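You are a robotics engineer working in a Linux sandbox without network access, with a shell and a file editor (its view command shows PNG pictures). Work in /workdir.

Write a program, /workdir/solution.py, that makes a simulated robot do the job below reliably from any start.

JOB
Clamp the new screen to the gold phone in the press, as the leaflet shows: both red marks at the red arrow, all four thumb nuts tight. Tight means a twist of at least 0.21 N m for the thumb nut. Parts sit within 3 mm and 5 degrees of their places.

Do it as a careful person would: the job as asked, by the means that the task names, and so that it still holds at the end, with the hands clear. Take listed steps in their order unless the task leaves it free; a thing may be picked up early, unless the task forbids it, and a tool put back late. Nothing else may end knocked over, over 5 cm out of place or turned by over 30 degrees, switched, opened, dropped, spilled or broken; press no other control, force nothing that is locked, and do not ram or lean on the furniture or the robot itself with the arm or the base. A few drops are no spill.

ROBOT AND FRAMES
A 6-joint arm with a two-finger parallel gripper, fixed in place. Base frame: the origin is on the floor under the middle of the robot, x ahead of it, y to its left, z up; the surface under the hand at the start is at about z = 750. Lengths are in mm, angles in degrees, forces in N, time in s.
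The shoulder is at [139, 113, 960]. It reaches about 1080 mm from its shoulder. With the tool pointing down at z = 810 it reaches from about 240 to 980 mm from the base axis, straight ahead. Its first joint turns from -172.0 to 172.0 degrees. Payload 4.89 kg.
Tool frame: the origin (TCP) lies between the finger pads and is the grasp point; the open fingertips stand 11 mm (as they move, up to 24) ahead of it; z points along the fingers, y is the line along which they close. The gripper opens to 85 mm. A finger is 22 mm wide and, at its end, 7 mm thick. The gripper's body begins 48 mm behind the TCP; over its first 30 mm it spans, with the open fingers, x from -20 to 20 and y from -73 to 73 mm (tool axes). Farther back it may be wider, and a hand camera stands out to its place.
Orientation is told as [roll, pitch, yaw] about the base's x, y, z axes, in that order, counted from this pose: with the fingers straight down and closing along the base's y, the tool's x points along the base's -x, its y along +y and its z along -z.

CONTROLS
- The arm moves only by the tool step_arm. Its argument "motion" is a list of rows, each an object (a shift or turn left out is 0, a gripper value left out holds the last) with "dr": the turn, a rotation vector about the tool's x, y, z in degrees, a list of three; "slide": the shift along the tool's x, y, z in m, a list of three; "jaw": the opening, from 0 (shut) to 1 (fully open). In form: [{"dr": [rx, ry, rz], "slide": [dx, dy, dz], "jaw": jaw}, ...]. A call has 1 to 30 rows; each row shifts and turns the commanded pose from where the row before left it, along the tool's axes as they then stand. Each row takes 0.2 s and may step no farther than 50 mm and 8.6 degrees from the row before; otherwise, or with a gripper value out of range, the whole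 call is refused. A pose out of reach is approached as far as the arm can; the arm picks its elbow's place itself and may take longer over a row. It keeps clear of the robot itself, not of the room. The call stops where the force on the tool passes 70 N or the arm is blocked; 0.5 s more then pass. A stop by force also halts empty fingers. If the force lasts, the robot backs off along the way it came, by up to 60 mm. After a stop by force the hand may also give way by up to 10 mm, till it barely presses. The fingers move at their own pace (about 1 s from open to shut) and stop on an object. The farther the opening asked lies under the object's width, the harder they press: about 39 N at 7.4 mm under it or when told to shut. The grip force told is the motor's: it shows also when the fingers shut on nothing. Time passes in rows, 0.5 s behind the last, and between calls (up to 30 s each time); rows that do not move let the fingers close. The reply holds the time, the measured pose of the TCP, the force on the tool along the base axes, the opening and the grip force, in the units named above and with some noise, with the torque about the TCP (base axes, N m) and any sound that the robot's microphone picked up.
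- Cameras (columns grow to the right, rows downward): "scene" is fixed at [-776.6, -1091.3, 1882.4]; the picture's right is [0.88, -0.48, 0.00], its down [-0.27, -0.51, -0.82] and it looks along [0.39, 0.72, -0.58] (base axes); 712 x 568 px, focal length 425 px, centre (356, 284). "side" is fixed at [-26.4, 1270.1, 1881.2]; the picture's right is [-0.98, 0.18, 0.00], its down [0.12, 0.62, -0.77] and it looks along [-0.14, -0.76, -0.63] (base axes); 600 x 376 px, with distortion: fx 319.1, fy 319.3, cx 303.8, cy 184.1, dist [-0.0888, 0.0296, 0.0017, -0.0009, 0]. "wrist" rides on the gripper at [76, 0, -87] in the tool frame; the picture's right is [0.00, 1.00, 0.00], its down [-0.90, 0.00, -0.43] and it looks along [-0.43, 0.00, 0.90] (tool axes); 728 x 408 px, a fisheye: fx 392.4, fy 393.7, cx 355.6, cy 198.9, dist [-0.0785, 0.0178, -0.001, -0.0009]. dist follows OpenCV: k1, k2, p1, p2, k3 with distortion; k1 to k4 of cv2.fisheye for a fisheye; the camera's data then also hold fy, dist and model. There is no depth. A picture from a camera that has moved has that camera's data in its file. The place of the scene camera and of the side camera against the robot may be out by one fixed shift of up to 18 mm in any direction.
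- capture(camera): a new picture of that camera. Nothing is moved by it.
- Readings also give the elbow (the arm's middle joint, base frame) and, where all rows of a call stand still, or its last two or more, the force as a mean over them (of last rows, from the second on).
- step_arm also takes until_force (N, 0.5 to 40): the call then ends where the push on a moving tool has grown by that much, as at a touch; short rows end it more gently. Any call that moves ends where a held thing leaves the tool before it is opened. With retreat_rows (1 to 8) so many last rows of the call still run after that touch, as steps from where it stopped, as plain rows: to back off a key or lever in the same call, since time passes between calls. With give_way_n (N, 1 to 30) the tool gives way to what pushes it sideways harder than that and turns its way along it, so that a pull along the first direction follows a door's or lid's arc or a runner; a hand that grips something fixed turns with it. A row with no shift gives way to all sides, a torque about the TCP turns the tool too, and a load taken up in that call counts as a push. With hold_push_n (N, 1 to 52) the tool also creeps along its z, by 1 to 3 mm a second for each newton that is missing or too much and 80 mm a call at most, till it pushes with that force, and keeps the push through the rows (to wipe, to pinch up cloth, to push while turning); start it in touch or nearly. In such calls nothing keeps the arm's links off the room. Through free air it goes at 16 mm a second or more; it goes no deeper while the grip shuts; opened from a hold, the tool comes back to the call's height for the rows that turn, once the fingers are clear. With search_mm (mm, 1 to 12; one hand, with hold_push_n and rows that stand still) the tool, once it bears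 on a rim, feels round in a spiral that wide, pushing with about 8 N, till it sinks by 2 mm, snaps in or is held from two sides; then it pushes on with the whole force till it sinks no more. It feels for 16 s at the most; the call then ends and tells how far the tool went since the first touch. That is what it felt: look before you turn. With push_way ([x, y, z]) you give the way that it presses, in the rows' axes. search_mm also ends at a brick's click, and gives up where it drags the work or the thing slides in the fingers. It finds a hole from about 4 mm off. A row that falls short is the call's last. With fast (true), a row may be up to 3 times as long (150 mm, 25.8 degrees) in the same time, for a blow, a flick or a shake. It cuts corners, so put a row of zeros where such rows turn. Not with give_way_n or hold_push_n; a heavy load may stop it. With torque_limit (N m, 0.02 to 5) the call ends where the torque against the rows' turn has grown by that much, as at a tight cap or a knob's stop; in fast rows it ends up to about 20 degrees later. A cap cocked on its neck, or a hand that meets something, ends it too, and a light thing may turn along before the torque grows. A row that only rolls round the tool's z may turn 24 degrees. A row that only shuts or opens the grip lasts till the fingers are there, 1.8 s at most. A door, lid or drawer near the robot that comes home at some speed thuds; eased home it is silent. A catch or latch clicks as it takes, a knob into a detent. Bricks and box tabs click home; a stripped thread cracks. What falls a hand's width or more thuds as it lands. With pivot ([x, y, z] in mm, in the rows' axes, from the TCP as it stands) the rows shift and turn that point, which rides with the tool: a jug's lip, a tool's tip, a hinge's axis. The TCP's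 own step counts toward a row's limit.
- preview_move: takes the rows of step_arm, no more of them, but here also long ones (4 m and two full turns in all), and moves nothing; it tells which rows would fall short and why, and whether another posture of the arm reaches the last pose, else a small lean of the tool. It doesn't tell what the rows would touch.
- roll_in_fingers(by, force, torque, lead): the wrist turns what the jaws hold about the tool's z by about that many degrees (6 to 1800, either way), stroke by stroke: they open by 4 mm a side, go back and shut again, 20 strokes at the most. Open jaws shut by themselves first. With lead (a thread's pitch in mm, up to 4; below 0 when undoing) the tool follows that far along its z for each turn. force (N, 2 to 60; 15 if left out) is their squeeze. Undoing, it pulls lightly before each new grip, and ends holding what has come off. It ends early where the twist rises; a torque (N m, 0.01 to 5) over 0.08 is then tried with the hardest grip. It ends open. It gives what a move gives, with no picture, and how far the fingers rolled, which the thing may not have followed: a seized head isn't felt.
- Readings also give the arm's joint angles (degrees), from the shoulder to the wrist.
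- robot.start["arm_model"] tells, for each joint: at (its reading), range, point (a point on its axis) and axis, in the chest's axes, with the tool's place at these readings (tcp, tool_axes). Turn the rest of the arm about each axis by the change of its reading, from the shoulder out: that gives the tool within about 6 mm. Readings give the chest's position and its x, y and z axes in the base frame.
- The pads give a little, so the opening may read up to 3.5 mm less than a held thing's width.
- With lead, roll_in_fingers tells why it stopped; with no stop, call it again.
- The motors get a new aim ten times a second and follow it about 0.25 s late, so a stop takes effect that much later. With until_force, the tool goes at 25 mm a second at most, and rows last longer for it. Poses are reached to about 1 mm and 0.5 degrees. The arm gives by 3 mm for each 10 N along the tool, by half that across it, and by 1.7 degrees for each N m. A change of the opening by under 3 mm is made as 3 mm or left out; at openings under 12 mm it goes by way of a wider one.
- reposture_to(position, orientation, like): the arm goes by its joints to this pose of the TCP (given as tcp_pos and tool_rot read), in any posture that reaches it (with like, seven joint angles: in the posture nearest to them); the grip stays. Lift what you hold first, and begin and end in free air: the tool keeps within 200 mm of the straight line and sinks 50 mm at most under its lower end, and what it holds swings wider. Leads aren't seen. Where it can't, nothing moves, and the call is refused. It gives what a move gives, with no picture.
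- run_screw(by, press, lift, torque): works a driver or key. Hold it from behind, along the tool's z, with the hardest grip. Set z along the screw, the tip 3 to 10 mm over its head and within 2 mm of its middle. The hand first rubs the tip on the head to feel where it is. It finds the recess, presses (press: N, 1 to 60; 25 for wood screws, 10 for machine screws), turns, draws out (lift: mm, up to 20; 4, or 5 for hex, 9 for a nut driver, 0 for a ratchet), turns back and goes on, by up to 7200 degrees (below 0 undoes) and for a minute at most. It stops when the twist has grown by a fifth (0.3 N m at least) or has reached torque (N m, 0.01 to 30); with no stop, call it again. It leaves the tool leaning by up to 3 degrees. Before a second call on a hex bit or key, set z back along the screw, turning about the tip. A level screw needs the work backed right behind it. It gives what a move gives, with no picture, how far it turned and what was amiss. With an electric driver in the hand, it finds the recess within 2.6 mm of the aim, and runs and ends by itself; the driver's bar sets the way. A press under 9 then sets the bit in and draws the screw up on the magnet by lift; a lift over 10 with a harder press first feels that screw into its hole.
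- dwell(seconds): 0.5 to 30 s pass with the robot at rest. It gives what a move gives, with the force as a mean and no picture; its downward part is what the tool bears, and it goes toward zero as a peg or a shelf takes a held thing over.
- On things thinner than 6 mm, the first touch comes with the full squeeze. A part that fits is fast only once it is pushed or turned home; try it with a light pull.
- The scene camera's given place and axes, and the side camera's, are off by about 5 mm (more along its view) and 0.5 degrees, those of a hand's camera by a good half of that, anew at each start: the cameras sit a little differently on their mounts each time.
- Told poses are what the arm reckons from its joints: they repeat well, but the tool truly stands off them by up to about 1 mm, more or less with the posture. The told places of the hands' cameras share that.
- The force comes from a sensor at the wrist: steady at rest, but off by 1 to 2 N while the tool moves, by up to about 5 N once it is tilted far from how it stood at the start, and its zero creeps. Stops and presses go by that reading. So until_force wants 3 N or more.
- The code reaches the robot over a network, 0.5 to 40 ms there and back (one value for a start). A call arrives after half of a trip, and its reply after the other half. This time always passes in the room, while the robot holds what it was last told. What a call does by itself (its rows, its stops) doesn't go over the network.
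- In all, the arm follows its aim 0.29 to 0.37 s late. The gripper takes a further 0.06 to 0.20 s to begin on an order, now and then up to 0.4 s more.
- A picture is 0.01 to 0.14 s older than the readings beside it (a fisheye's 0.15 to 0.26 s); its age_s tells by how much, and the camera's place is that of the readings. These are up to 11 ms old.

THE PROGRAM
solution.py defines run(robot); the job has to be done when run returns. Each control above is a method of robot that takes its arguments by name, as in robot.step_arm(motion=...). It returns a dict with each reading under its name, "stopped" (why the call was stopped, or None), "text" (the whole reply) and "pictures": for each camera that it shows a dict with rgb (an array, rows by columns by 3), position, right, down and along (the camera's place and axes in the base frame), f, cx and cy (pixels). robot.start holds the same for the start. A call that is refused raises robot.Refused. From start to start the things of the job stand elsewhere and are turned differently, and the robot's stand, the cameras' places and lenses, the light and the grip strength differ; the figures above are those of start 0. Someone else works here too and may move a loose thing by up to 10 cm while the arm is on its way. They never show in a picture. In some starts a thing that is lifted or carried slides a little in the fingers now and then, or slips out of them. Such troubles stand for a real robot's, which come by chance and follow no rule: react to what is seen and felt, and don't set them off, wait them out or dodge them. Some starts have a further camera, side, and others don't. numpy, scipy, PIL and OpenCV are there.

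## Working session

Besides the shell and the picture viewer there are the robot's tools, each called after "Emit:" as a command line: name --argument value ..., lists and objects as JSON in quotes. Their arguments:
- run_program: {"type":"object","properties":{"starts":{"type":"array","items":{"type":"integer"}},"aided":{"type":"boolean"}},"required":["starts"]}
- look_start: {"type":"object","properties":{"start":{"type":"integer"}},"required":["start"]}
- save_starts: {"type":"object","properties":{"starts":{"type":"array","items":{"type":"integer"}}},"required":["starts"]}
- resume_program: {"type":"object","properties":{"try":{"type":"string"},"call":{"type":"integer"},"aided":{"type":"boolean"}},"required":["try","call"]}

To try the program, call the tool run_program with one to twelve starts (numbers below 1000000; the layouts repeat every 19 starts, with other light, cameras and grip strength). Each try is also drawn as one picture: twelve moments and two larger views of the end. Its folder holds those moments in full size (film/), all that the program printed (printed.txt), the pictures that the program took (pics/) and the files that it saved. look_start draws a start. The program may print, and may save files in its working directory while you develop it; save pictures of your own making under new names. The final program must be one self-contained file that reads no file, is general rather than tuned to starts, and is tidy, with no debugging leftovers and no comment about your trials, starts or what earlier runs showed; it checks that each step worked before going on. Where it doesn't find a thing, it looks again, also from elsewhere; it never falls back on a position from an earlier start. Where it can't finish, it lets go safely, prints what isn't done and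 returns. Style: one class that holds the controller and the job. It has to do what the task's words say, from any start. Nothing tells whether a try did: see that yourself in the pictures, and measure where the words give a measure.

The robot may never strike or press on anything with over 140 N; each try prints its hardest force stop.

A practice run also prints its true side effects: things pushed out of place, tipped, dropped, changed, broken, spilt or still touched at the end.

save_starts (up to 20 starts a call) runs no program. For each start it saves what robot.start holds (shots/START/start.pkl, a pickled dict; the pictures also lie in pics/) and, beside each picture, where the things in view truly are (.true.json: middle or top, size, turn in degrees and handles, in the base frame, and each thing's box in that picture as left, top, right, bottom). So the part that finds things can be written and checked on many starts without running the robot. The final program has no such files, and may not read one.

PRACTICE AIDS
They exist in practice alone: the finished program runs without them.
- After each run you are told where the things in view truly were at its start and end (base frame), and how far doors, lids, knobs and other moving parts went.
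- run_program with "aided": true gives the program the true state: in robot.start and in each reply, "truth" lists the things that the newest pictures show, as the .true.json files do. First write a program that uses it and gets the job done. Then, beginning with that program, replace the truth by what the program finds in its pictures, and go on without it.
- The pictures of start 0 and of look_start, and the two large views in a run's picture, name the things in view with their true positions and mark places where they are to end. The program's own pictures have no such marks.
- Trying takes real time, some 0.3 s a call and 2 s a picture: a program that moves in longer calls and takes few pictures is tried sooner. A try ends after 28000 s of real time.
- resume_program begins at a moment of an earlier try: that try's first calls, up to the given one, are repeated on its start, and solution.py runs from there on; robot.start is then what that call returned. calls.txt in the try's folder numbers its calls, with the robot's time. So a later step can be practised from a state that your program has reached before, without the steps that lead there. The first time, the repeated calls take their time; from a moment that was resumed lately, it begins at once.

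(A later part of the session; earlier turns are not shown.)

```bash
cd /workdir && sed -n 420,740p src/b_job.py
```

```text
    def behind_tall_things(self, pose, view):
        """Whether the line of sight to a pose runs into something tall, such as the leaflet with its pictures."""
        line = np.linspace(pose[:3, 3], view.pose[:3, 3], 60)
        counts = self.obstacles.query_ball_point(line[line[:, 2] > self.level + 75], 20, return_length=True)
        return (counts > 5).any() and not self.in_press(pose)

    def sightings(self, part):
        """Where the views at hand suggest that the part lies, each place with its view, the likeliest first."""
        for view, stud in product(self.views, STUDS[:self.served]):
            hide(view, self.press @ frame((*stud, BUFFER.seat)), box(variant(NUT, size=(18, 18, 30)), 0))
        found = [(pose, score, view, shape is part)
                 for view, shape, rest in product(self.views, (part, *part.fallen), part.rests)
                 for pose, score in detect(shape, view, self.level + rest)
                 if score > 0.5 and (apart(pose, self.press) < 550 if part.period else self.may_lie(pose))
                 and not self.behind_tall_things(pose, view)]
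        ranked, kept = [], []
        for pose, score, view, upright in found:
            twice = any(source is not view and apart(pose, twin) < 7 for twin, _, source, _ in found)
            if part.period or (score > 0.65 if twice else score > 0.7 and upright):
                ranked.append((pose, view, score + 0.2 * twice + 0.4 * upright + self.in_press(pose)))
        for pose, view, _ in sorted(ranked, key=lambda item: -item[2]):
            if all(apart(pose, other) > part.size[1] for other, _ in kept):
                kept.append((pose, view))
        return kept

    def search(self, part):
        """Yield places to try for a part, taking new pictures from ever more places as they run out."""
        yield from self.sightings(part)
        ahead = self.bearing_of(self.press)
        for stations in 2 * [list(product(((370, 6), (560, -12)), (-36, -12, 12, 36))),
                             list(product(((330, 20), (450, 0), (580, -12)), (60, 40, 20, 0, -20, -40, -60)))]:
            self.rise(295)
            self.jaw(0)
            self.views = [self.look_over(ahead + offset, *station) for station, offset in stations]
            yield from self.sightings(part)

    def forget(self, part, pose):
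        for view in self.views:
            hide(view, pose, box(part, 0))

    def follow_press(self, view, slack=2.5):
        """Take over the press's pose from a view if it is off by more than slack; False if it isn't seen."""
        marker, place = self.marker
        expected = self.press @ place
        pose = track(marker, expected, [view])
        if pose is None:
            pose = locate_flat(variant(marker, rests=(place[2, 3],)), expected, view, self.level, 150)
        if pose is not None:
            turn = wrap(bearing(pose[:, 0]) - bearing(expected[:, 0]), marker.period)
            if max(apart(pose, expected), 1.5 * abs(turn)) > slack:
                press = flat(pose[:3, 3], bearing(expected[:, 0]) + turn) @ np.linalg.inv(place)
                self.press = flat((*press[:2, 3], self.level), bearing(press[:, 0]))
        return pose is not None

    def find_press_again(self):
        """Look at the press from higher up, from one side after the other."""
        for turn, height in ((0, 250), (-60, 250), (60, 250), (0, 350)):
            yaw = self.bearing_of(self.press) + turn
            view = self.look_from(self.press[:3, 3] + height * UP - 40 * heading(yaw), yaw, 0)
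            if self.part:
                self.check_grip(view)
            if self.follow_press(view):
                return
        raise RuntimeError('the press is no longer seen')

    def place_of(self, part):
        """Where a flat part belongs."""
        return self.press @ (self.phone_place if part is SCREEN else np.eye(4)) @ frame((0, 0, part.seat))

    def stud_top(self, stud):
        return transform(self.press, self.studs)[stud]

    def place_on(self, part, stud):
        """Where a buffer or a nut is let go on a stud."""
        return flat((*self.stud_top(stud)[:2], self.level + part.seat), yaw_and_lean(self.aim)[0])

    def over_stud(self, stud, turn=0):
        """Tool pose that has the camera nearly over a stud and the rest of the plate in view."""
        top = self.stud_top(stud)
        roll = self.roll(hand(top, bearing(self.press[:3, 3] - top) + turn))
        return self.upright((*top[:2], self.level + CRUISE + 6), np.clip(roll, -150, 150)) @ frame((-55, 0, 0))

    # --------------------------------------------------------------------------- handling one part

    def failures(self, tool):
        """How often a grasp much like this one has failed."""
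        return sum(apart(tool, snag) < 8 and abs(tool[:3, 1] @ snag[:3, 1]) > 0.9
                   and abs(abs(tool[2, 1]) - abs(snag[2, 1])) < 0.06 for snag in self.snags)

    def flat_grasp(self, part, pose, view):
        """Tool pose across a flat part that lets the wrist set it down; at its middle unless that has failed."""
        lean, half = np.degrees(np.arcsin(pose[2, 1])), part.size[2] / 2
        shifts, shares = (range(-48, 49, 8), (0, 0.5, 1)) if self.snags and part is not PLATE else ((0,), (0,))
        tools, costs = [], []
        for shift, share, turn in product(shifts, shares, (0, 180)):
            slant = min(max(share * abs(lean), abs(lean) - 28), 22)
            depth = half - part.tips + part.width / 2 * np.sin(np.radians(slant))
            tool = pose @ frame((shift, 0, half), (-np.sign(lean) * slant, 0, 0)) @ hand((0, 0, -depth), turn)
            tips = transform(tool, list(product((-11, 11), (-part.opening / 2, part.opening / 2), (0,))))
            tool = tool @ frame((0, 0, min(0.0, tips[:, 2].min() - self.level - 0.5) - fingertip(part.width)))
            laying = abs(self.roll(self.place_of(part) @ between(pose, tool))) if part.period == 360 else 0
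            tools.append(tool)
            near_snags = sum(max(0.0, 1 - apart(tool, snag) / 25) for snag in self.snags)
            costs.append(max(abs(self.roll(tool)), laying) + 2000 * (laying > ROLL_LIMIT - 2) + slant
                         + 3 * abs(shift) - np.clip(20 * shift * pose[2, 0], -120, 120)  # a raised end is easier
                         + 3 * min(self.strain(tool), 100) + 100 * near_snags + 80 * self.failures(tool))
        return tools[np.argmin(costs + 600 * clutter(part, pose, view, tools))]

    def ring_grasp(self, part, pose, view):
        """Tool pose on a ring that is in reach, clear of its neighbours and as square as can be."""
        floor = max(self.level, transform(pose, box(part, -2))[:, 2].min() - 1)
        tools, costs = [], []
        for spin, pitch in product(range(0, 360, 10), (0, -15, -25, -35, 15, 25, 35, 60, 75, 90, 145)):
            deeper = 4 * (pitch > 35)
            tool = pose @ hand((0, 0, part.tips + deeper / 3), spin, pitch) @ frame((0, 0, deeper))
            lowest = tool[2, 3] - 11 * abs(tool[2, 0]) - floor
            tool = moved(tool, max(0.0, 2 - lowest) * UP) @ frame((0, 0, -fingertip(part.width)))
            if abs(tool[2, 1]) < 0.1 and tool[2, 2] < 0 and tilt(tool) < 38:
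                tools.append(tool)
                costs.append(self.strain(tool) + (12 + abs(pitch) / 5) * bool(pitch) + 40 * self.failures(tool))
        if not np.isfinite(costs).any():
            return None
        return tools[np.argmin(costs + 60 * clutter(part, pose, view, tools))]

    def look_beside(self, grasp):
        self.travel(max((grasp @ frame((0, side, -105)) for side in (-65, 65)),
                        key=lambda tool: min(40, self.clearance(tool)) - self.swing(tool)[1] / 100))
        return self.look()

    def approach_flat(self, part, pose, view):
        """Measure a flat part from beside its grasp and from over it, till both agree: pose, view and grasp."""
        for _ in range(5):
            planned, view = pose, self.look_beside(self.flat_grasp(part, pose, view))
            pose = locate_flat(part, planned, view, self.level, 150)
            if pose is None:
                break
            if apart(pose, planned) > 25:
                continue
            grasp = self.flat_grasp(part, pose, view)
            self.travel(grasp @ frame((0, 0, -85)))
            found = range_flat(part, pose, [view, self.look()], self.level)
            if found is not None:
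                pose = found if tilt(found) > 3 else flat(found[:3, 3], bearing(found[:, 0]))
                grasp = self.flat_grasp(part, pose, view)
                if length(turn_of(between(grasp, self.tool))) < 15:
                    return pose, view, grasp
        return None

    def approach_ring(self, part, pose, view):
        """Measure a ring from beside its grasp and from over it, till both agree: pose, view and grasp."""
        for _ in range(5):
            planned, grasp = pose, self.ring_grasp(part, pose, view)
            if grasp is None:
                break
            view = self.look_beside(grasp)
            found = locate_ring(part, planned, [view], self.level, 150)
            if found is None:
                break
            pose = flat(found[:3, 3])
            if apart(pose, planned) > 15:
                continue
            self.travel(moved(grasp, (pose - planned)[:3, 3] * (1, 1, 0)) @ frame((0, 0, -70)))
            found = locate_ring(part, found, [view, self.look()], self.level, 0)
            if found is not None:
                if not self.may_lie(found):
                    break
                pose = found if tilt(found) > 9 else flat(found[:3, 3])
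                if tilt(between(planned, found)) < 9.5:
                    return pose, view, moved(grasp, (pose - planned)[:3, 3])
        return None

    def approach_fallen(self, part, pose):
        """Measure a ring that lies on its edge or upside down and get ready to grasp it: pose, view and grasp."""
        for _ in range(4 if part.fallen else 0):
            guess, top = pose, (*pose[:2, 3], self.level + CRUISE + 6)
            over = min((hand(top, yaw) @ frame((-55, 0, 0)) for yaw in range(0, 360, 20)), key=self.strain)
            if self.strain(over) == np.inf:
                break
            views = self.look_twice(over)
            shape, pose = locate_fallen(part, guess, views, self.level) or (None, None)
            if shape is None or not self.may_lie(pose):
                break
            if apart(pose, guess) < 15:
                for skew, turn in product((0, 12, -12), range(0, 360, shape.period or 360)):
                    ring = flat(pose[:3, 3], bearing(pose[:, 0]) + skew + turn) @ shape.ring
                    grasp = self.ring_grasp(part, ring, views[-1])
                    if grasp is not None and not (shape.period and len(self.snags) == 2):
                        self.travel(grasp @ frame((0, 0, -70)))
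                        return ring, views[-1], grasp
                if not shape.period or not self.take_by_faces(part, shape, pose):
                    break
                self.snags, (pose, _) = [], self.put_aside()
                self.jaw(part.opening)
        return None

    def take_by_faces(self, part, shape, pose):
        """Take up a ring that stands on its edge in a tight spot by its two faces; False if that fails."""
        width, _, height = shape.size
        grasp = min((pose @ hand((0, 0, height / 2), turn, pitch) @ frame((0, 0, 5 - fingertip(width)))
                     for turn, pitch in product((90, -90), (0, -15, 15, -30, 30))), key=self.strain)
        if self.strain(grasp) == np.inf:
            return False
        self.jaw(width + 12)
        self.travel(grasp @ frame((0, 0, -70)))
        return self.take(variant(part, width=width, squeeze=width - 5), pose, grasp)

    def holding(self):
        return self.gap < self.part.width + 2.5 and self.reply['grasp_force'] > 1

    def check_grip(self, view):
        """Measure how the part sits in the fingers and blank it out of the view; False if it isn't seen there."""
        part, known = self.part, self.tool @ self.grip
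        shape = variant(part, outline=part.outline * np.r_[1, self.gap / part.width if part.soft else 1, np.ones(7)])
        pose, _ = climb(shape, known, [view], 3, (0, 2, 4) if part.period else (0,))
        fit = refine(shape, pose, [view], (4, 0.5, 3, 0.3, 4, 0.5) if part.period else (3, 0.3, 0.5, 0, 1, 0))
        before, after = contrast(shape, np.array([known, fit.pose]), [view], 1.0)
        if fit.support > 0.85 or (fit.support > 0.4 and after > before + 0.08):
            self.grip = between(self.tool, fit.pose)
        hide(view, self.tool @ self.grip, box(part, 1))
        return self.holding() and max(before, after) > 0.1

    def reach_round(self, part, grasp):
        """Bring the open fingers down round a part, after a failure more narrowly; False if they are blocked."""
        if self.snags:
            self.jaw(part.width + 7)
            grasp = grasp @ frame((0, 0, 2 * (part is SCREEN)))  # so thin a part needs the tips on the bench
        self.move(grasp @ frame((0, 0, -55)))
        if not self.feel(grasp):
            if between(self.tool, grasp)[2, 3] > 4:
                return False
            if part is not SCREEN:
                self.move(self.aim @ frame((0, 0, fingertip(self.gap) - fingertip(part.width) - 1.5)))
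        return True

    def take(self, part, pose, grasp):
        """Close the fingers on a part and lift it; False if that fails."""
        if self.reach_round(part, grasp):
            self.jaw(part.squeeze)
            self.settle()
            self.part, self.grip = part, centred(between(self.tool, pose), part)
            if self.holding():
                self.move(self.aim @ frame((0, 0, -12)), 6)
                self.rise()
                self.check_grip(self.look())
            if self.holding():
                return True
            self.let_go()
        self.snags.append(grasp)
        self.rise()
        return False

    def shove(self, part, pose):
        """Push a flat part that the fingers can't get round along its length, if possible away from the press."""
        def cost(option):
            start, way = option
            ahead = apart(moved(pose, way), self.press) - apart(pose, self.press)
            return self.strain(start) + 60 * self.failures(start) - 30 * ahead

        options, floor = [], self.level + 0.5 + fingertip(SHOVING_GAP)
        for side, turn in product((-1, 1), (0, 180)):
            end = transform(pose, [(side * part.size[0] / 2, 0, 0)])[0]
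            way = -side * heading(bearing(pose[:, 0]))
            options.append((hand((*(end - 16 * way)[:2], floor), bearing(way) + turn), way))
        start, way = min(options, key=cost)
        if self.strain(start) < np.inf:
            self.snags.append(start)
            self.jaw(SHOVING_GAP)
            self.travel(backed(start, self.level + CRUISE))
            self.feel(start)
            self.feel(moved(self.aim, 70 * way))
            self.move(moved(self.aim, -3 * way))
            self.rise()

    def fetch(self, part, hints):
        """Find a part, at the hinted places first, and take it up; returns how it lay."""
        approach = self.approach_flat if part.period else self.approach_ring
        for guess, view in islice(chain(hints, self.search(part)), 14):
            pose, self.snags = guess, []
            for attempt in range(16 if part.period else 7):
                self.jaw(part.opening)
                found = approach(part, pose, view) or self.approach_fallen(part, pose)
                if found is None:
                    break
                pose, view, grasp = found
                if part.period and not self.in_press(pose):
                    self.homes.setdefault(part.name, pose)
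                if self.take(part, pose, grasp):
                    self.forget(part, pose)
                    self.snags = []
                    return pose
                if part.period and part is not PLATE and attempt in (3, 6, 9, 12):
                    self.shove(part, pose)
            self.forget(part, guess)
        raise RuntimeError(f'no {part.name} could be found and taken up')

    def let_go(self):
        self.jaw(self.part.width + 11)
        self.part = self.grip = None
        self.rise(CRUISE + 12)

    def tool_for(self, place):
        """The tool pose that brings the held part to a place, by its easiest turn."""
        turns = np.arange(0, 360, self.part.period or 360)
        return min((place @ flat((0, 0, 0), turn) @ np.linalg.inv(self.grip) for turn in turns),
                   key=lambda tool: abs(self.roll(tool)))

    def height_over(self, place):
        return (self.tool @ self.grip)[2, 3] - place[2, 3]

    def line_up(self, place):
        """Bring the held part right over a place; False if it is no longer in the fingers."""
        above = moved(place, (self.part.hover + self.level - place[2, 3]) * UP)
        self.travel(self.tool_for(above))
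        for _ in range(3):
            if not self.check_grip(self.look()):
                return False
            if apart(self.tool_for(above), self.tool) < 1.5:
                break
            self.move(self.tool_for(above))
        return True
```

```bash
cd /workdir && sed -n 740,1012p src/b_job.py; cat src/c_dev.py; cat x_flat.py
```

```text
    def lower(self, goal, place, play):
        """Push the held part gently toward a tool pose; True if it then stands within play of its place."""
        self.move(goal, 3, until_force=self.part.push)
        if self.part.period and self.height_over(place) > play:
            self.check_grip(self.look())
        return self.height_over(place) < play

    def nest(self, place):
        """Lower the held part between the corner guides. If caught, shift it from its raised end, else aside."""
        for aside in (0.8, -1.6, 0):
            goal = self.tool_for(moved(place, -self.part.beyond * UP))
            self.move(moved(goal, (self.tool[2, 3] - goal[2, 3]) * UP))
            if self.lower(goal, place, self.part.play):
                return True
            if not self.holding():
                break
            pose = self.tool @ self.grip
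            place = place @ frame((-np.sign(pose[2, 0]), 0, 0) if tilt(pose) > 0.6 else (0, aside, 0))
            self.move(moved(self.aim, 4 * UP))
        return False

    def slip_on(self, place):
        """Lower the held part over the studs, feeling round for the holes; False if it sticks or tips in the grip."""
        goal, play = self.tool_for(moved(place, -self.part.beyond * UP)), self.part.play
        for _ in range(3):
            if self.lower(goal, place, play) or not self.holding():
                break
            self.step([{'slide': [0, 0, 0]}] * 3, hold_push_n=4, search_mm=4)
            if 'it sank' in (self.reply['stopped'] or ''):
                play = max(play, 4)
            self.aim, goal = self.tool, moved(self.tool, min(0.0, -self.part.beyond - self.height_over(place)) * UP)
        return -3.5 < self.height_over(place) < play

    def set_down(self, place):
        """Lower the held part into its place in the press; False if it is caught on the way."""
        return self.line_up(place) and (self.nest if self.part.hover < STUD_HEIGHT else self.slip_on)(place)

    def put_aside(self):
        """Set the held part down where it lay, a ring as upright as can be where the plate lay; place and view."""
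        place = self.homes.get(self.part.name, self.homes.get(PLATE.name))
        if self.part.period:
            tool = self.tool_for(place)
        else:
            pitch = min(48.0, wrap(np.degrees(np.arctan2(self.grip[0, 2], -self.grip[2, 2])) - 60) + 60)
            tool = min((hand(place[:3, 3] + 8 * UP, yaw, pitch) @ frame((0, 0, -fingertip(self.gap)))
                        for yaw in range(0, 360, 15)), key=self.strain)
        self.travel(moved(tool, 30 * UP))
        if not self.holding():
            place = frame((*self.tool[:2, 3], self.level))
        for _ in range(3):
            if self.holding() and self.tool[2, 3] > tool[2, 3] + 6:
                self.feel(moved(tool, -6 * UP))
        self.let_go()
        return flat(place[:3, 3], bearing(place[:, 0])), self.look()

    # ------------------------------------------------------------------------------------- the job

    def lay(self):
        """Carry the held flat part to the press; True once it is down in its place, or lost."""
        part, side = self.part, 0
        for _ in range(3):
            over = backed(self.tool_for(self.place_of(part)), self.level + CRUISE + 10)
            aside = 65 + 0.8 * part.size[1]
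            self.travel(sorted((over @ frame((0, y, 0)) for y in (-aside, aside)),
                               key=lambda tool: abs(length(tool[:2, 3] - self.shoulder[:2]) - 450))[side])
            view = self.look()
            if not self.check_grip(view):
                break
            if not self.follow_press(view):
                side = 1 - side
            elif self.set_down(self.place_of(part)) or not self.holding():
                return True
        return not self.holding()

    def fit_flat(self, part):
        """Put a flat part into the press; returns its pose in the press."""
        hints = []
        for _ in range(5):
            leaning = tilt(self.fetch(part, hints)) > 3 and part is not PLATE
            if leaning or abs(self.grip[0, 3]) > 30 or not self.lay():
                hints = [self.put_aside()]
                self.find_press_again()
                continue
            self.let_go()
            views = self.look_twice(self.aim)
            if part is not PLATE:
                self.marker = (BASE, np.eye(4))
                self.follow_press(views[-1], 0)
            place = self.place_of(part)
            pose = track(part, place, views)
            if pose is not None and seated(part, pose, place) and length(turn_of(between(place, pose))) < 3.5:
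                level = track(part, place, views[-1:])  # at its known height, in the view that placed the press
                pose = between(self.press, pose if level is None else level)
                return flat((*pose[:2, 3], part.seat), bearing(pose[:, 0]))
            hints = [(place, views[-1])]
        raise RuntimeError(f'the {part.name} is not in its place')

    def find_stud(self, stud):
        """Look at a stud from above and bring its place up to date."""
        for _ in range(3):
            self.travel(self.over_stud(stud))
            view = self.look()
            self.check_grip(view)
            if not self.follow_press(view):
                self.find_press_again()
            elif apart(self.over_stud(stud), self.tool) < 10:
                expected = frame(self.stud_top(stud))
                for shape in STUD_TOPS:
                    fit = refine(shape, expected, [view], (2, 2, 0, 0, 0, 0))
                    if fit.support > 0.65 and contrast(shape, fit.pose[None], [view], 0.6)[0] > 0.45:
                        self.studs[stud, :2] = between(self.press, fit.pose)[:2, 3]
                        break
                return

    def thread(self, stud):
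        """Carry the held ring to a stud; True once it is down on it, or lost."""
        self.find_stud(stud)
        return not self.holding() or self.set_down(self.place_on(self.part, stud)) or not self.holding()

    def ring_on(self, part, stud):
        """The pose of the buffer or nut on a stud; None if there is none to be seen from any side."""
        for turn in (0, 45, -45):
            views = self.look_twice(self.over_stud(stud, turn))
            if not self.follow_press(views[-1]):
                self.find_press_again()
                continue
            pose = locate_threaded(part, self.place_on(part, stud), views)
            if pose is not None:
                return pose
            self.views += views  # they may show where it has fallen
        return None

    def stud_grasp(self, part, pose):
        return self.upright(pose[:3, 3] + (part.tips + fingertip(part.width)) * UP, -90)

    def check_ring(self, part, stud):
        """The pose of the ring on a stud; None if there is none, or if it is perched there and is taken up again."""
        pose = self.ring_on(part, stud)
        place = self.place_on(part, stud)
        if pose is None or seated(part, pose, place) or pose[2, 3] < place[2, 3] - 2:
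            return pose
        self.jaw(part.opening)
        grasp = self.stud_grasp(part, pose)
        self.travel(backed(grasp, self.level + CRUISE + 25))
        self.take(part, pose, grasp)
        return None

    def fit_ring(self, part, stud):
        """Put a buffer or a nut on a stud; returns its pose there."""
        hints, self.served = [], stud
        for _ in range(8):
            if not self.part:
                self.fetch(part, hints)
            if tilt(self.grip) > 6 or abs(self.grip[0, 3]) > 4 or not self.thread(stud):
                hints = [self.put_aside()]
                continue
            self.let_go()
            hints, pose = [], self.check_ring(part, stud)
            if pose is not None:
                return pose
        raise RuntimeError(f'{part.name} {stud + 1} is not on its stud')

    def nut_on(self, stud):
        pose = self.ring_on(NUT, stud)
        if pose is None:
            raise RuntimeError(f'thumb nut {stud + 1} is no longer seen on its stud')
        return pose

    def straddle(self, nut):
        """Lower the open fingers round a nut on its stud; False if they meet something."""
        self.jaw(NUT_FREE)
        self.travel(backed(self.stud_grasp(NUT, nut), self.level + CRUISE + 6))
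        return self.feel(self.stud_grasp(NUT, nut))

    def spin(self, nut, strokes):
        """Give a loose nut so many half turns, unless it comes to bear or leaves the fingers."""
        for stroke in range(strokes if self.straddle(nut) else 0):
            if stroke:
                self.step(rolls(-180))
                self.move(self.stud_grasp(NUT, moved(nut, -stroke * PITCH / 2 * UP)))
            self.jaw(NUT.squeeze)
            free = self.step(rolls(180), torque_limit=SNUG) and self.gap > NUT.squeeze + 2
            self.jaw(NUT_FREE)
            if not free:
                break
        self.rise(CRUISE + 6)

    def fit_nut(self, stud):
        """Put a nut on a stud and spin it down till it stands just clear of its buffer."""
        nut = None
        for _ in range(7):
            if nut is None:
                nut, strokes = self.fit_ring(NUT, stud), FREE_STROKES
            self.spin(nut, strokes)
            nut = self.check_ring(NUT, stud)
            if nut is not None:
                strokes = round(FREE_STROKES + 2 * (nut[2, 3] - self.level - NUT.seat) / PITCH)
                if strokes < 3:
                    return
                strokes = min(strokes, FREE_STROKES) - 2
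        raise RuntimeError(f'thumb nut {stud + 1} does not run down its stud')

    def ease(self, stud, torque, most, opening):
        """Turn a nut by small steps till it bears a twist; the highest twist, and how far it gave on the way."""
        twist = peak = gave = turned = 0
        if self.straddle(self.nut_on(stud)):
            self.settle()
            zero = self.reply['ft_torque'][2]
            self.jaw(opening)
            while peak < torque and turned < most and not (peak > ENOUGH and twist < peak - 0.08):
                angle = 2.5 if twist > SNUG else 5
                turned += angle
                if peak < ENOUGH:
                    gave = (gave + angle) * (twist > SNUG)
                if not self.step(rolls(angle)):
                    break
                twist = self.reply['ft_torque'][2] - zero
                peak = max(peak, twist)
            self.jaw(NUT_FREE)
        self.rise(CRUISE + 6)
        return peak, gave

    def tighten(self):
        """Draw the nuts down evenly and crosswise, round by round, till none of them gives any more."""
        loose = range(4)
        for _ in range(14):
            loose = [stud for stud in loose if self.ease(stud, SNUG, 90, NUT.squeeze)[0] < SNUG]
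        for again, opening in enumerate((21, 21, 20, 0, 0, 0)):
            results = [self.ease(stud, TIGHT, 180, opening) for stud in range(4)]
            if again and all(peak > ENOUGH and gave < 12 for peak, gave in results):
                return
        raise RuntimeError('the thumb nuts are not all tight')

    def build(self):
        """Work through the leaflet, ticking off each step."""
        self.survey()
        phone = self.fit_flat(PHONE)  # the guides centre it about as well as it can be measured
        self.phone_place = flat(phone[:3, 3] * (0.5, 0.5, 0), bearing(phone[:, 0]) / 2)
        self.todo.remove('phone')
        self.fit_flat(SCREEN)
        self.todo.remove('screen')
        self.marker = (PAD, self.fit_flat(PAD))
        self.todo.remove('foam pad')
        self.marker = (PLATE_RIM, self.fit_flat(PLATE))
        self.todo.remove('pressure plate')
        for stud in range(4):
            self.fit_ring(BUFFER, stud)
        self.todo.remove('buffers')
        for stud in range(4):
            self.fit_nut(stud)
        self.todo.remove('thumb nuts')
        self.tighten()
        self.todo.remove('tightening')

    def withdraw(self):
        """Set down whatever is still held and take the open hand well clear."""
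        if self.part and self.holding():
            self.put_aside()
        self.jaw(max(self.gap, NUT_FREE))
        self.rise(200)

    def run(self):
        for task in (self.build, self.withdraw):
            try:
                task()
            except (RuntimeError, ValueError, self.robot.Refused) as trouble:
                print(f'Stopped: {trouble}.')
        print(f'Not done: {", ".join(self.todo)}.' if self.todo else 'The screen is clamped to the phone.')


def run(robot):
    ScreenPress(robot).run()


# ---- development only
import pickle, functools, traceback, time
np.set_printoptions(suppress=True, linewidth=220, precision=2)
TRUE_NAMES = {'stud': 'xx', 'press': 'press base', 'phone': 'gold phone', 'screen': 'new screen', 'foam pad': 'foam pad', 'pressure plate': 'pressure plate', 'buffer': 'buffer', 'thumb nut': 'thumb nut'}
LOG = []; LOOKS = open('looks.pkl', 'wb')
import builtins
TRACE = open('trace.txt', 'w')
def tprint(*a): builtins.print(*a, file=TRACE, flush=True)
CAP = [None]
_mv = make_view
def show(x):
    if isinstance(x, np.ndarray) and x.shape == (4, 4):
        if x[2, 2] < 0: return 'T<%.1f %.1f %.1f y%.1f t%.1f>' % (*x[:3, 3], yaw_and_lean(x)[0], tilt(x))
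        return 'P<%.1f %.1f %.1f y%.1f t%.1f>' % (*x[:3, 3], bearing(x[:, 0]), tilt(x))
    if isinstance(x, SimpleNamespace): return getattr(x, 'name', None) or ('view%s' % getattr(x, 'n', '') if hasattr(x, 'rgb') else 'fit')
    if isinstance(x, (tuple, list)): return '(' + ' '.join(show(y) for y in x) + ')'
    if isinstance(x, float): return '%.2f' % x
    return str(x)
DEPTH = [0]; JOB = [None]
def truth(job, name, near=None):
    T = [t for t in ((CAP[0] if CAP[0] and CAP[0]['_t'] == job.reply['time_s'] else job.reply).get('truth') or []) if TRUE_NAMES[name] in t['name'] and 'centre' in t]
    if near is not None and T: T = [min(T, key=lambda t: length(np.subtract(t['centre'][:2], near[:2, 3])))]
    return ' '.join('TRUE[%s z%s y%s t%s]' % (t['centre'][:2], t.get('foot_top_z'), round(wrap(t.get('yaw', 0) + 90)), t.get('tilt')) for t in T)
def traced(name, f, method=True):
    @functools.wraps(f)
    def g(*a, **k):
        job = JOB[0]
        if name in ('fetch', 'lay', 'fit_flat', 'fit_ring', 'survey', 'tighten', 'set_down', 'fit_nut', 'twist', 'thread', 'put_aside', 'find_press_again', 'approach_ring'):
            tprint('  ' * DEPTH[0] + '> ' + name, show(a[method:]), 't=%.0f' % job.reply['time_s'])
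        DEPTH[0] += 1
        try: r = f(*a, **k)
        finally: DEPTH[0] -= 1
        extra = ''
        if name in ('locate', 'track'): extra = truth(job, a[0].name, a[1]) + ' #%d' % (len(LOG) - 1)
        if name == 'follow_press': extra = show(job.press) + truth(job, 'press')
        if name == 'check_grip': extra = 'gap %.1f f%.0f grip %s %s at %s %s #%d' % (job.gap, job.reply['grasp_force'], job.grip[:3, 3], turn_of(DOWN @ job.grip @ flat((0, 0, 0), 0 if job.grip[1, 1] > 0 else 180)), show(job.tool @ job.grip), truth(job, job.part.name, job.tool), len(LOG) - 1)
        if name in ('feel', 'set_down'): extra = show(job.tool) + ' F%s' % job.reply['wrist_force'] + (truth(job, job.part.name, job.tool) if job.part else '')
        if name == 'move':
            if k.get('until_force', 4) > 4 or ('until_force' in k and a[2] == 3): tprint('  ' * DEPTH[0] + 'push', r, show(job.tool), 'gap', job.gap, truth(job, job.part.name, job.tool) if job.part else '')
            if r or 'until_force' in k: return r
            extra = show(job.tool) + str(job.reply['stopped'])[:150]
        tprint('  ' * DEPTH[0] + name, show(a[method:]) if name not in ('check_grip', 'follow_press', 'approach_flat', 'approach_ring', 'take', 'ring_grasp', 'locate') else '', '->', show(r), extra) if name not in ('fit_flat', 'fit_ring', 'lay', 'survey', 'fetch') else None
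        return r
    return g
for n in ('move', 'feel', 'find_press', 'survey', 'follow_press', 'approach_flat', 'approach_ring', 'approach_fallen', 'take_by_faces', 'check_grip', 'take', 'fetch', 'find_press_again', 'set_down', 'lay', 'fit_flat', 'fit_ring', 'tighten', 'fit_nut', 'ring_grasp', 'sightings', 'find_stud', 'regrip', 'ring_on', 'ease', 'spin', 'thread', 'put_aside', 'shove'):
    if hasattr(ScreenPress, n): setattr(ScreenPress, n, traced(n, getattr(ScreenPress, n)))
locate_flat = traced('locate', locate_flat, False); range_flat = traced('locate', range_flat, False); locate_ring = traced('locate', locate_ring, False); track = traced('track', track, False); locate_fallen = traced('locate', locate_fallen, False)
def _log(self, tag): r = self.reply; tprint('  ' * DEPTH[0] + tag, show(self.tool), 'F', r['wrist_force'], 'T', r['ft_torque'][2], 'gap', self.gap, r['grasp_force'], (r['stopped'] or '')[:130], truth(self, self.part.name if self.part else 'thumb nut', self.tool), r['text'][:260].replace('\n', ' ') if tag == 'search' else '')
_step = ScreenPress.step
def step(self, rows, **k):
    r = _step(self, rows, **k)
    if 'search_mm' in k: _log(self, 'search')
    elif 'torque_limit' in k: _log(self, 'stroke')
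    elif len(rows) == 1 and list(rows[0]) == ['dr']: _log(self, 'nudge')
    return r
ScreenPress.step = step
_refine = refine
def refine(part, pose, views, spread, mount=None):
    f = _refine(part, pose, views, spread, mount)
    if JOB[0].press is not None or mount is not None: tprint('  ' * DEPTH[0] + '. refine %s sup %.2f seen %.2f sc %.2f' % (part.name, f.support, f.seen, contrast(part, f.pose[None], views, 1.5)[0]), show(f.pose))
    return f
_look = ScreenPress.look
def look(self):
    v = _look(self); v.n = len(LOG)
    LOG.append(None); pickle.dump(dict(pic=CAP[0]['pictures']['wrist'], tool=self.tool, gap=self.gap, truth=CAP[0].get('truth'), part=self.part and self.part.name, grip=self.grip, press=self.press, t=self.reply['time_s']), LOOKS); LOOKS.flush(); dump(self)
    return v
ScreenPress.look = look
def dump(job):
    pickle.dump(dict(log=None, mount=job.mount, level=job.level, press=job.press, marker=job.marker[1], studs=job.studs, bias=job.bias, homes=job.homes, cloud=job.obstacles.data), open('log.pkl', 'wb'))
class Spy:
    def __init__(s, r): s._r = r
    def __getattr__(s, n): return getattr(s._r, n)
    last = {}
    def step_arm(s, **k):
        r = s._r.step_arm(**k); job = JOB[0]
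        if job.press is not None and job.marker[0] is PLATE_RIM:
            for t in r.get('truth') or []:
                if 'centre' in t and (t['name'] in ('yellow buffer', 'blue pressure plate', 'orange foam pad', 'new screen')) and t['centre'][2] < 798 and job.in_press(frame(t['centre'])):
                    key = t['name'][:6] + str(int(np.argmin([apart(frame(t['centre']), frame(job.stud_top(i))) for i in range(4)])) if 'buffer' in t['name'] else '')
                    now = (t['foot_top_z'], t['tilt'])
                    if s.last.get(key) != now and not job.part: tprint('WATCH t=%.1f' % r['time_s'], key, now, 'rows', len(k['motion']), list(k['motion'][0])); s.last[key] = now
        return r
    def capture(s, **k):
        CAP[0] = r = s._r.capture(**k); r['_t'] = JOB[0].reply['time_s']; return r
def run(robot):
    job = JOB[0] = ScreenPress(Spy(robot)); t0 = time.time()
    try: job.run()
    except Exception: tprint(traceback.format_exc()); print(traceback.format_exc()[-300:])
    import resource; print('END t=%.0f real=%.0f cpu=%.0f mem=%d' % (job.reply['time_s'], time.time() - t0, time.process_time(), resource.getrusage(0).ru_maxrss // 1024)); dump(job)

# dev: let every flat part fall several times on its way
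import random
_lay = ScreenPress.lay
TRIES = {'phone': 4, 'screen': 6, 'foam pad': 4, 'pressure plate': 2}
def drop(self):
    part = self.part
    over = backed(self.tool_for(self.place_of(part)), self.level + CRUISE + 10)
    aside = 65 + 0.8 * part.size[1]
    goal = sorted((over @ frame((0, y, 0)) for y in (-aside, aside)), key=lambda tool: abs(length(tool[:2, 3] - self.shoulder[:2]) - 450))[0]
    poses = self.path(self.aim, goal, 25)
    if random.random() < 0.15: poses = np.concatenate([poses, self.path(goal, over, 25)[1:]])
    n = max(2, int(random.uniform(0.1, 1) * len(poses)))
    rows = [{'dr': turn_of(row).tolist(), 'slide': (row[:3, 3] / 1000).tolist()} for row in between(poses[:-1], poses[1:])][:min(30, n + 2)]
    rows[max(0, len(rows) - 3)]['jaw'] = (part.width + 6) / 85
    self.step(rows); self.settle(); self.jaw(part.squeeze)
    tprint('DROP', show(self.tool), truth(self, part.name), 't=%.1f' % self.reply['time_s'])
def lay(self):
    if self.want:
        self.want = False; drop(self)
        return _lay(self)
    if self.test: raise StopIteration
    return _lay(self)
def build(self):
    self.survey(); random.seed(int(abs(self.press[0, 3] * 1000)))
    for part in (PHONE, SCREEN, PAD, PLATE):
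        hints = []
        try:
            for k in range(TRIES[part.name] + 1):
                self.want = self.test = k < TRIES[part.name]
                _fetch = self.fetch; first = list(hints)
                def fetch(p, h):
                    h = h or list(first); first.clear(); return _fetch(p, h)
                self.fetch = fetch
                try:
                    pose = self.fit_flat(part)
                    if self.test: hints = [(self.place_of(part), self.look())]; tprint('OUTCOME in place')
                except StopIteration:
                    hints = [self.put_aside()]; tprint('OUTCOME ok'); self.find_press_again()
                finally: del self.fetch
            if part is PAD: self.marker = (PAD, pose)
        except RuntimeError as e:
            tprint('OUTCOME FAIL', e, truth(self, part.name), '#%d' % len(LOG)); print('FAIL', part.name)
            if self.part: self.put_aside()
            if part is PAD: break
ScreenPress.lay = lay
ScreenPress.build = build
```

```bash
cd /workdir && ls -d tries/* 2>/dev/null | tail -12; ls | head -80; cat fl.py | head -40
```

```text
__pycache__
base.py
corr0.npy
corr0b.npy
crop.py
cs.py
data.py
dv.py
e1.py
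e2.py
ed.py
ev.sh
ex1.py
ex10.py
ex11.py
ex12.py
ex2.py
ex3.py
ex4.py
ex5.py
ex6.py
ex7.py
ex8.py
ex9.py
fit.py
fl.py
geo1.py
geo2.py
geo3.py
lst.py
lst.txt
m.py
mk.sh
mkres.py
mkring.py
mkst.py
mkstate.py
mont.py
nud.py
nud.sh
o36.txt
pairs.pkl
pick.py
pics
pm.py
runs
scr.pkl
shots
show.py
solution.py
src
start0
sum.sh
t1.py
t10.py
t11.py
t12.py
t13.py
t14.py
t15.py
t16.py
t17.py
t18.py
t19.py
t2.py
t20.py
t21.py
t22.py
t23.py
t24.py
t25.py
t26.py
t27.py
t28.py
t29.py
t3.py
t30.py
t31.py
t32.py
t33.py
# fl.py run: one line for each test drop
import sys,re,glob
for f in sorted(glob.glob(f'runs/{sys.argv[1]}_start*/trace.txt')):
    out=[];cur=None;part=''
    for l in open(f):
        l=l.strip()
        if l.startswith('> fit_flat'): part=l[12:15]
        if l.startswith('DROP'): cur=[part,''.join(re.findall(r'z\[.*?\] y\S+ t\d+',l)).replace('.0','').replace(' y',' y'),re.findall(r't=(\S+)',l)[0],'']
        elif cur:
            if l.startswith('take '): cur[3]+='T' if 'True' in l else 'x'
            elif l.startswith('shove'): cur[3]+='S'
            elif l.startswith('approach_flat') and 'None' in l: cur[3]+='0'
            elif l.startswith('sightings'): cur[3]+='s'
            elif l.startswith('> put_aside'): cur[3]+='a'
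            elif l.startswith('OUTCOME'): cur.append(l[8:].replace('.0','')); out.append(cur); cur=None
    easy=[c for c in out if c[4]=='ok' and len(re.sub('[asT]','',c[3]))<=int(sys.argv[2]) and c[3].count('s')<3 or c[4]=='in place' and not c[3]]
    print(f[5:-10],len(out),'drops',len(easy),'easy', 'OPEN '+str(cur) if cur else '')
    for c in out:
        if c not in easy: print('   ',*c)
```

```bash
cd /workdir && python fl.py 065 1 | cut -c1-170; cat dv.py | head -40; cat cs.py
```

```text
065_start0 7 drops 5 easy 
    scr z[756, 773] y4 t15 582.2 xxxxS0ssxxTaTa ok
    scr z[756, 770] y14 t12 924.4 xxxxSxxxSxxxSxxxSxxxssxxxxSxxxSx0sxxxxS0ss FAIL no screen could be found and taken up TRUE[[668, 34] z[756, 759] y1 t0] #274
065_start1 10 drops 6 easy 
    pho z[750, 780] y-1 t21 427.4 xxTaTa ok
    pho z[750, 776] y-10 t17 572.0 xxxxSxxxSxxxSxxTaxTa ok
    scr z[761, 778] y-2 t7 1552.1 0ss0s0s0s0 FAIL no screen could be found and taken up TRUE[[514, -74] z[761, 778] y-2 t7] #293
    foa z[750, 795] y170 t41 2072.8  FAIL the foam pad is not in its place TRUE[[597, -200] z[750, 795] y170 t41] #321
065_start2 11 drops 9 easy 
    scr z[750, 753] y73 t0 819.9 xTaxxxxSxxxS0ssxxxTaTaTa FAIL the screen is not in its place TRUE[[519, 203] z[765, 781] y-6 t6] #194
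    foa z[750, 758] y-4 t0 1478.1 0ssxxxxSxxxSxxxSxxxSxxxsxxxxSxxxSxxxSxxxSxxxsxxxxSTaTa ok
065_start3 6 drops 4 easy 
    scr z[756, 772] y1 t11 614.5 0ssxTaTa ok
    scr z[762, 776] y0 t5 807.8 xx0ss0s00s0s00 FAIL no screen could be found and taken up TRUE[[660, -280] z[762, 776] y0 t5] #206
065_start4 11 drops 10 easy 
    scr z[756, 773] y2 t15 443.8 xxxxSxxxSxxTa0ss0s0sTa0ssTaTa FAIL the screen is not in its place TRUE[[524, -78] z[758, 778] y1 t8] #174
065_start5 14 drops 12 easy 
    pho z[750, 787] y-86 t13 421.4 xxxTaTa ok
    scr z[756, 770] y-113 t12 969.4 xxxxSxxxSxTaxxxTaxxxxS0ss0s0s0s0 FAIL no screen could be found and taken up TRUE[[515, 62] z[750, 770] y-12 t8] #244
065_start6 11 drops 9 easy 
    pho z[750, 776] y168 t163 323.6 0sssss FAIL no phone could be found and taken up TRUE[[552, -244] z[750, 776] y168 t163] #119
    scr z[766, 769] y-13 t0 663.9 0ss0s0s0s0 FAIL no screen could be found and taken up TRUE[[544, -185] z[766, 769] y-13 t0] #197
065_start7 11 drops 5 easy 
    pho z[750, 790] y-2 t34 421.0 xxxxSxxxSxxxSxxxSxxxssxxxxSxxxSxxxSxxxSxxxsxxxxSxxxSxxxSxxxSxxxsxxxxSxxxSxxxSxxxSxxxsxxxxSxxxSxxxSxxxSxxTaTa ok
    pho z[750, 776] y-4 t17 2492.5 xxxxSxxxSTaTa ok
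    scr z[750, 760] y-1 t7 2788.8 xxxxSxxxS0ssxxxxSxxxSxxxSxxxSxxxsxxxxSxxxSxxxSxxxSxxxsxxxxSxxxSxxxSxxxSxxxsxxxxSxxxSxxxSxxxSxxx FAIL no screen could be found and taken 
    foa z[753, 766] y177 t5 4456.5 xTaxxTa ok
    foa z[765, 775] y129 t1 4723.4 TaxxTa ok
    pre z[750, 778] y171 t0 5108.7 0ssxTa ok
import pickle,glob,sys,numpy as np,cv2,time
exec(open('/workdir/src/a_vision.py').read()+open('/workdir/src/b_job.py').read())
np.set_printoptions(suppress=True,linewidth=200,precision=2)
NAMES={'press':'press base','phone':'gold phone','screen':'new screen','foam pad':'foam pad','pressure plate':'pressure plate','buffer':'buffer','thumb nut':'thumb nut'}
def load(run):
    p=glob.glob(f'/workdir/runs/{run}/log.pkl')[0]; D=pickle.load(open(p,'rb'))
    if D['log'] is None:
        D['log']=[]; f=open(p.replace('log.pkl','looks.pkl'),'rb')
        try:
            while True: D['log'].append(pickle.load(f))
        except (EOFError,pickle.UnpicklingError): pass
    return D
def vw(D,i):
    l=D['log'][i]; v=make_view(l['pic'],D['mount']); hide_fingers(v,l['tool'],l['gap']); return v
def raw(D,i): return D['log'][i]['pic']['rgb'][...,::-1].copy()
def true(D,i,part): return [t for t in D['log'][i]['truth'] or [] if NAMES[part.name] in t['name'] and 'centre' in t]
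def draw(im,v,part,pose,sc=1,col=(0,0,255)):
    P,_=silhouette(part,pose,v)
    for u in project(v,transform(pose,P)): cv2.circle(im,tuple(((u+.5)*sc-.5).round().astype(int)),1,col,-1)
def mont(ims,cols,f='/workdir/v/a.png'):
    ims=list(ims)
    while len(ims)%cols: ims.append(ims[0]*0)
    cv2.imwrite(f,np.vstack([np.hstack(ims[k:k+cols]) for k in range(0,len(ims),cols)]))
def sh(x): return 'P<%.1f %.1f %.1f y%.1f t%.1f>' % (*x[:3, 3], bearing(x[:, 0]), tilt(x))
if __name__=='__main__':
    D=load(sys.argv[1]); sc=float(sys.argv[3]); ims=[]
    for i in sys.argv[4:]:
        im=cv2.resize(raw(D,int(i)),None,fx=sc,fy=sc,interpolation=cv2.INTER_AREA if sc<1 else cv2.INTER_CUBIC); cv2.putText(im,i,(5,18),0,.6,(255,0,255),2); ims.append(im)
    mont(ims,int(sys.argv[2]))
# cs.py cols scale run:t[:k] ... -> the k-th look after time t (default 5), cropped
import sys
from dv import *
ims=[]; sc=float(sys.argv[2]); C={}
for a in sys.argv[3:]:
    r,t,*k=a.split(':'); 
    if r not in C: C={r:load(r)}
    D=C[r]; i=next(i for i,l in enumerate(D['log']) if l['t']>float(t))+int(k[0] if k else 5)
    im=cv2.resize(raw(D,i),None,fx=sc,fy=sc,interpolation=cv2.INTER_AREA); cv2.putText(im,f'{r[-2:]} {t} #{i}',(5,18),0,.6,(255,0,255),2); ims.append(im)
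mont(ims,int(sys.argv[1]))
```

```bash
cd /workdir && python cs.py 2 1 065_start0:924:4 065_start4:443:4 065_start5:969:4 065_start7:2788:4; awk '/DROP.*t=924/{f=1} f' runs/065_start0/trace.txt | grep -v refine | grep -E 'feel|take|shove|approach_flat|check_grip' | head -24 | cut -c1-200
```

```text
    check_grip  -> False gap 50.7 f0 grip [ 1.74 -0.06 17.74] [ 0.05 -0.1   0.04] at P<591.1 -41.5 851.5 y7.9 t0.2> TRUE[[571.0, 45.0] z[756.0, 770.0] y14 t12] #143
    approach_flat  -> (P<571.0 43.6 762.2 y14.4 t12.0> view147 T<570.0 47.4 781.0 y14.4 t12.0>) 
      feel (T<570.0 47.4 781.0 y14.4 t12.0>) -> False T<569.8 49.5 790.4 y14.6 t11.9> F[-0.6, -0.3, 0.8]
    take  -> False 
    approach_flat  -> (P<571.0 43.5 762.2 y14.4 t11.8> view149 T<547.2 39.3 778.5 y14.4 t5.9>) 
      feel (T<547.2 39.1 776.5 y14.4 t5.9>) -> False T<547.3 39.6 778.0 y14.2 t5.8> F[-0.5, -0.2, 2.2]
      check_grip  -> False gap 51.3 f0 grip [-23.53   0.    20.03] [0.   0.02 0.  ] at P<567.7 50.8 839.1 y14.3 t5.9> TRUE[[571.0, 48.0] z[756.0, 769.0] y11 t11] #151
    take  -> False 
    approach_flat  -> (P<571.6 47.3 762.5 y10.7 t11.7> view152 T<594.5 55.5 781.3 y10.7 t11.7>) 
      feel (T<594.6 55.1 779.4 y10.7 t11.7>) -> False T<594.3 57.8 791.5 y10.6 t11.7> F[-0.8, 0.8, 0.9]
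    take  -> False 
    approach_flat  -> (P<571.6 47.0 762.0 y10.7 t11.1> view154 T<547.3 46.2 780.8 y10.7 t11.1>) 
      feel (T<547.4 45.8 778.9 y10.7 t11.1>) -> False T<547.7 46.3 781.2 y10.6 t11.2> F[-1.0, -0.2, 0.8]
      check_grip  -> False gap 50.7 f0 grip [-23.41   0.    23.2 ] [0.   0.08 0.  ] at P<568.0 60.9 835.9 y10.6 t11.2> TRUE[[572.0, 47.0] z[756.0, 769.0] y10 t11] #156
    take  -> False 
      feel (T<497.3 32.9 775.2 y10.7 t0.0>) -> False T<497.4 32.9 790.2 y10.7 t0.3> F[-0.9, -0.4, 1.4]
      feel (T<566.2 45.9 790.2 y10.7 t0.3>) -> False T<498.6 33.0 790.2 y10.7 t0.3> F[0.2, 0.0, -0.1]
    shove (screen P<571.6 47.0 762.0 y10.7 t11.1>) -> None 
    approach_flat  -> (P<572.3 47.0 762.4 y9.6 t11.1> view157 T<611.2 57.3 781.3 y9.6 t11.1>) 
      feel (T<611.2 57.0 779.3 y9.6 t11.1>) -> False T<611.4 57.3 781.2 y9.6 t11.3> F[-1.2, 0.4, 0.6]
      check_grip  -> False gap 50.7 f0 grip [40.33  0.   20.12] [ 0.   -0.14  0.  ] at P<569.4 61.5 839.2 y9.6 t11.3> TRUE[[572.0, 46.0] z[756.0, 769.0] y9 t12] #159
    take  -> False 
    approach_flat  -> (P<572.9 44.5 761.2 y9.2 t12.5> view160 T<524.7 40.9 779.4 y9.1 t12.5>) 
      feel (T<524.8 40.5 777.4 y9.1 t12.5>) -> False T<524.5 41.8 781.8 y9.1 t12.4> F[-0.3, -0.1, 0.9]
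```

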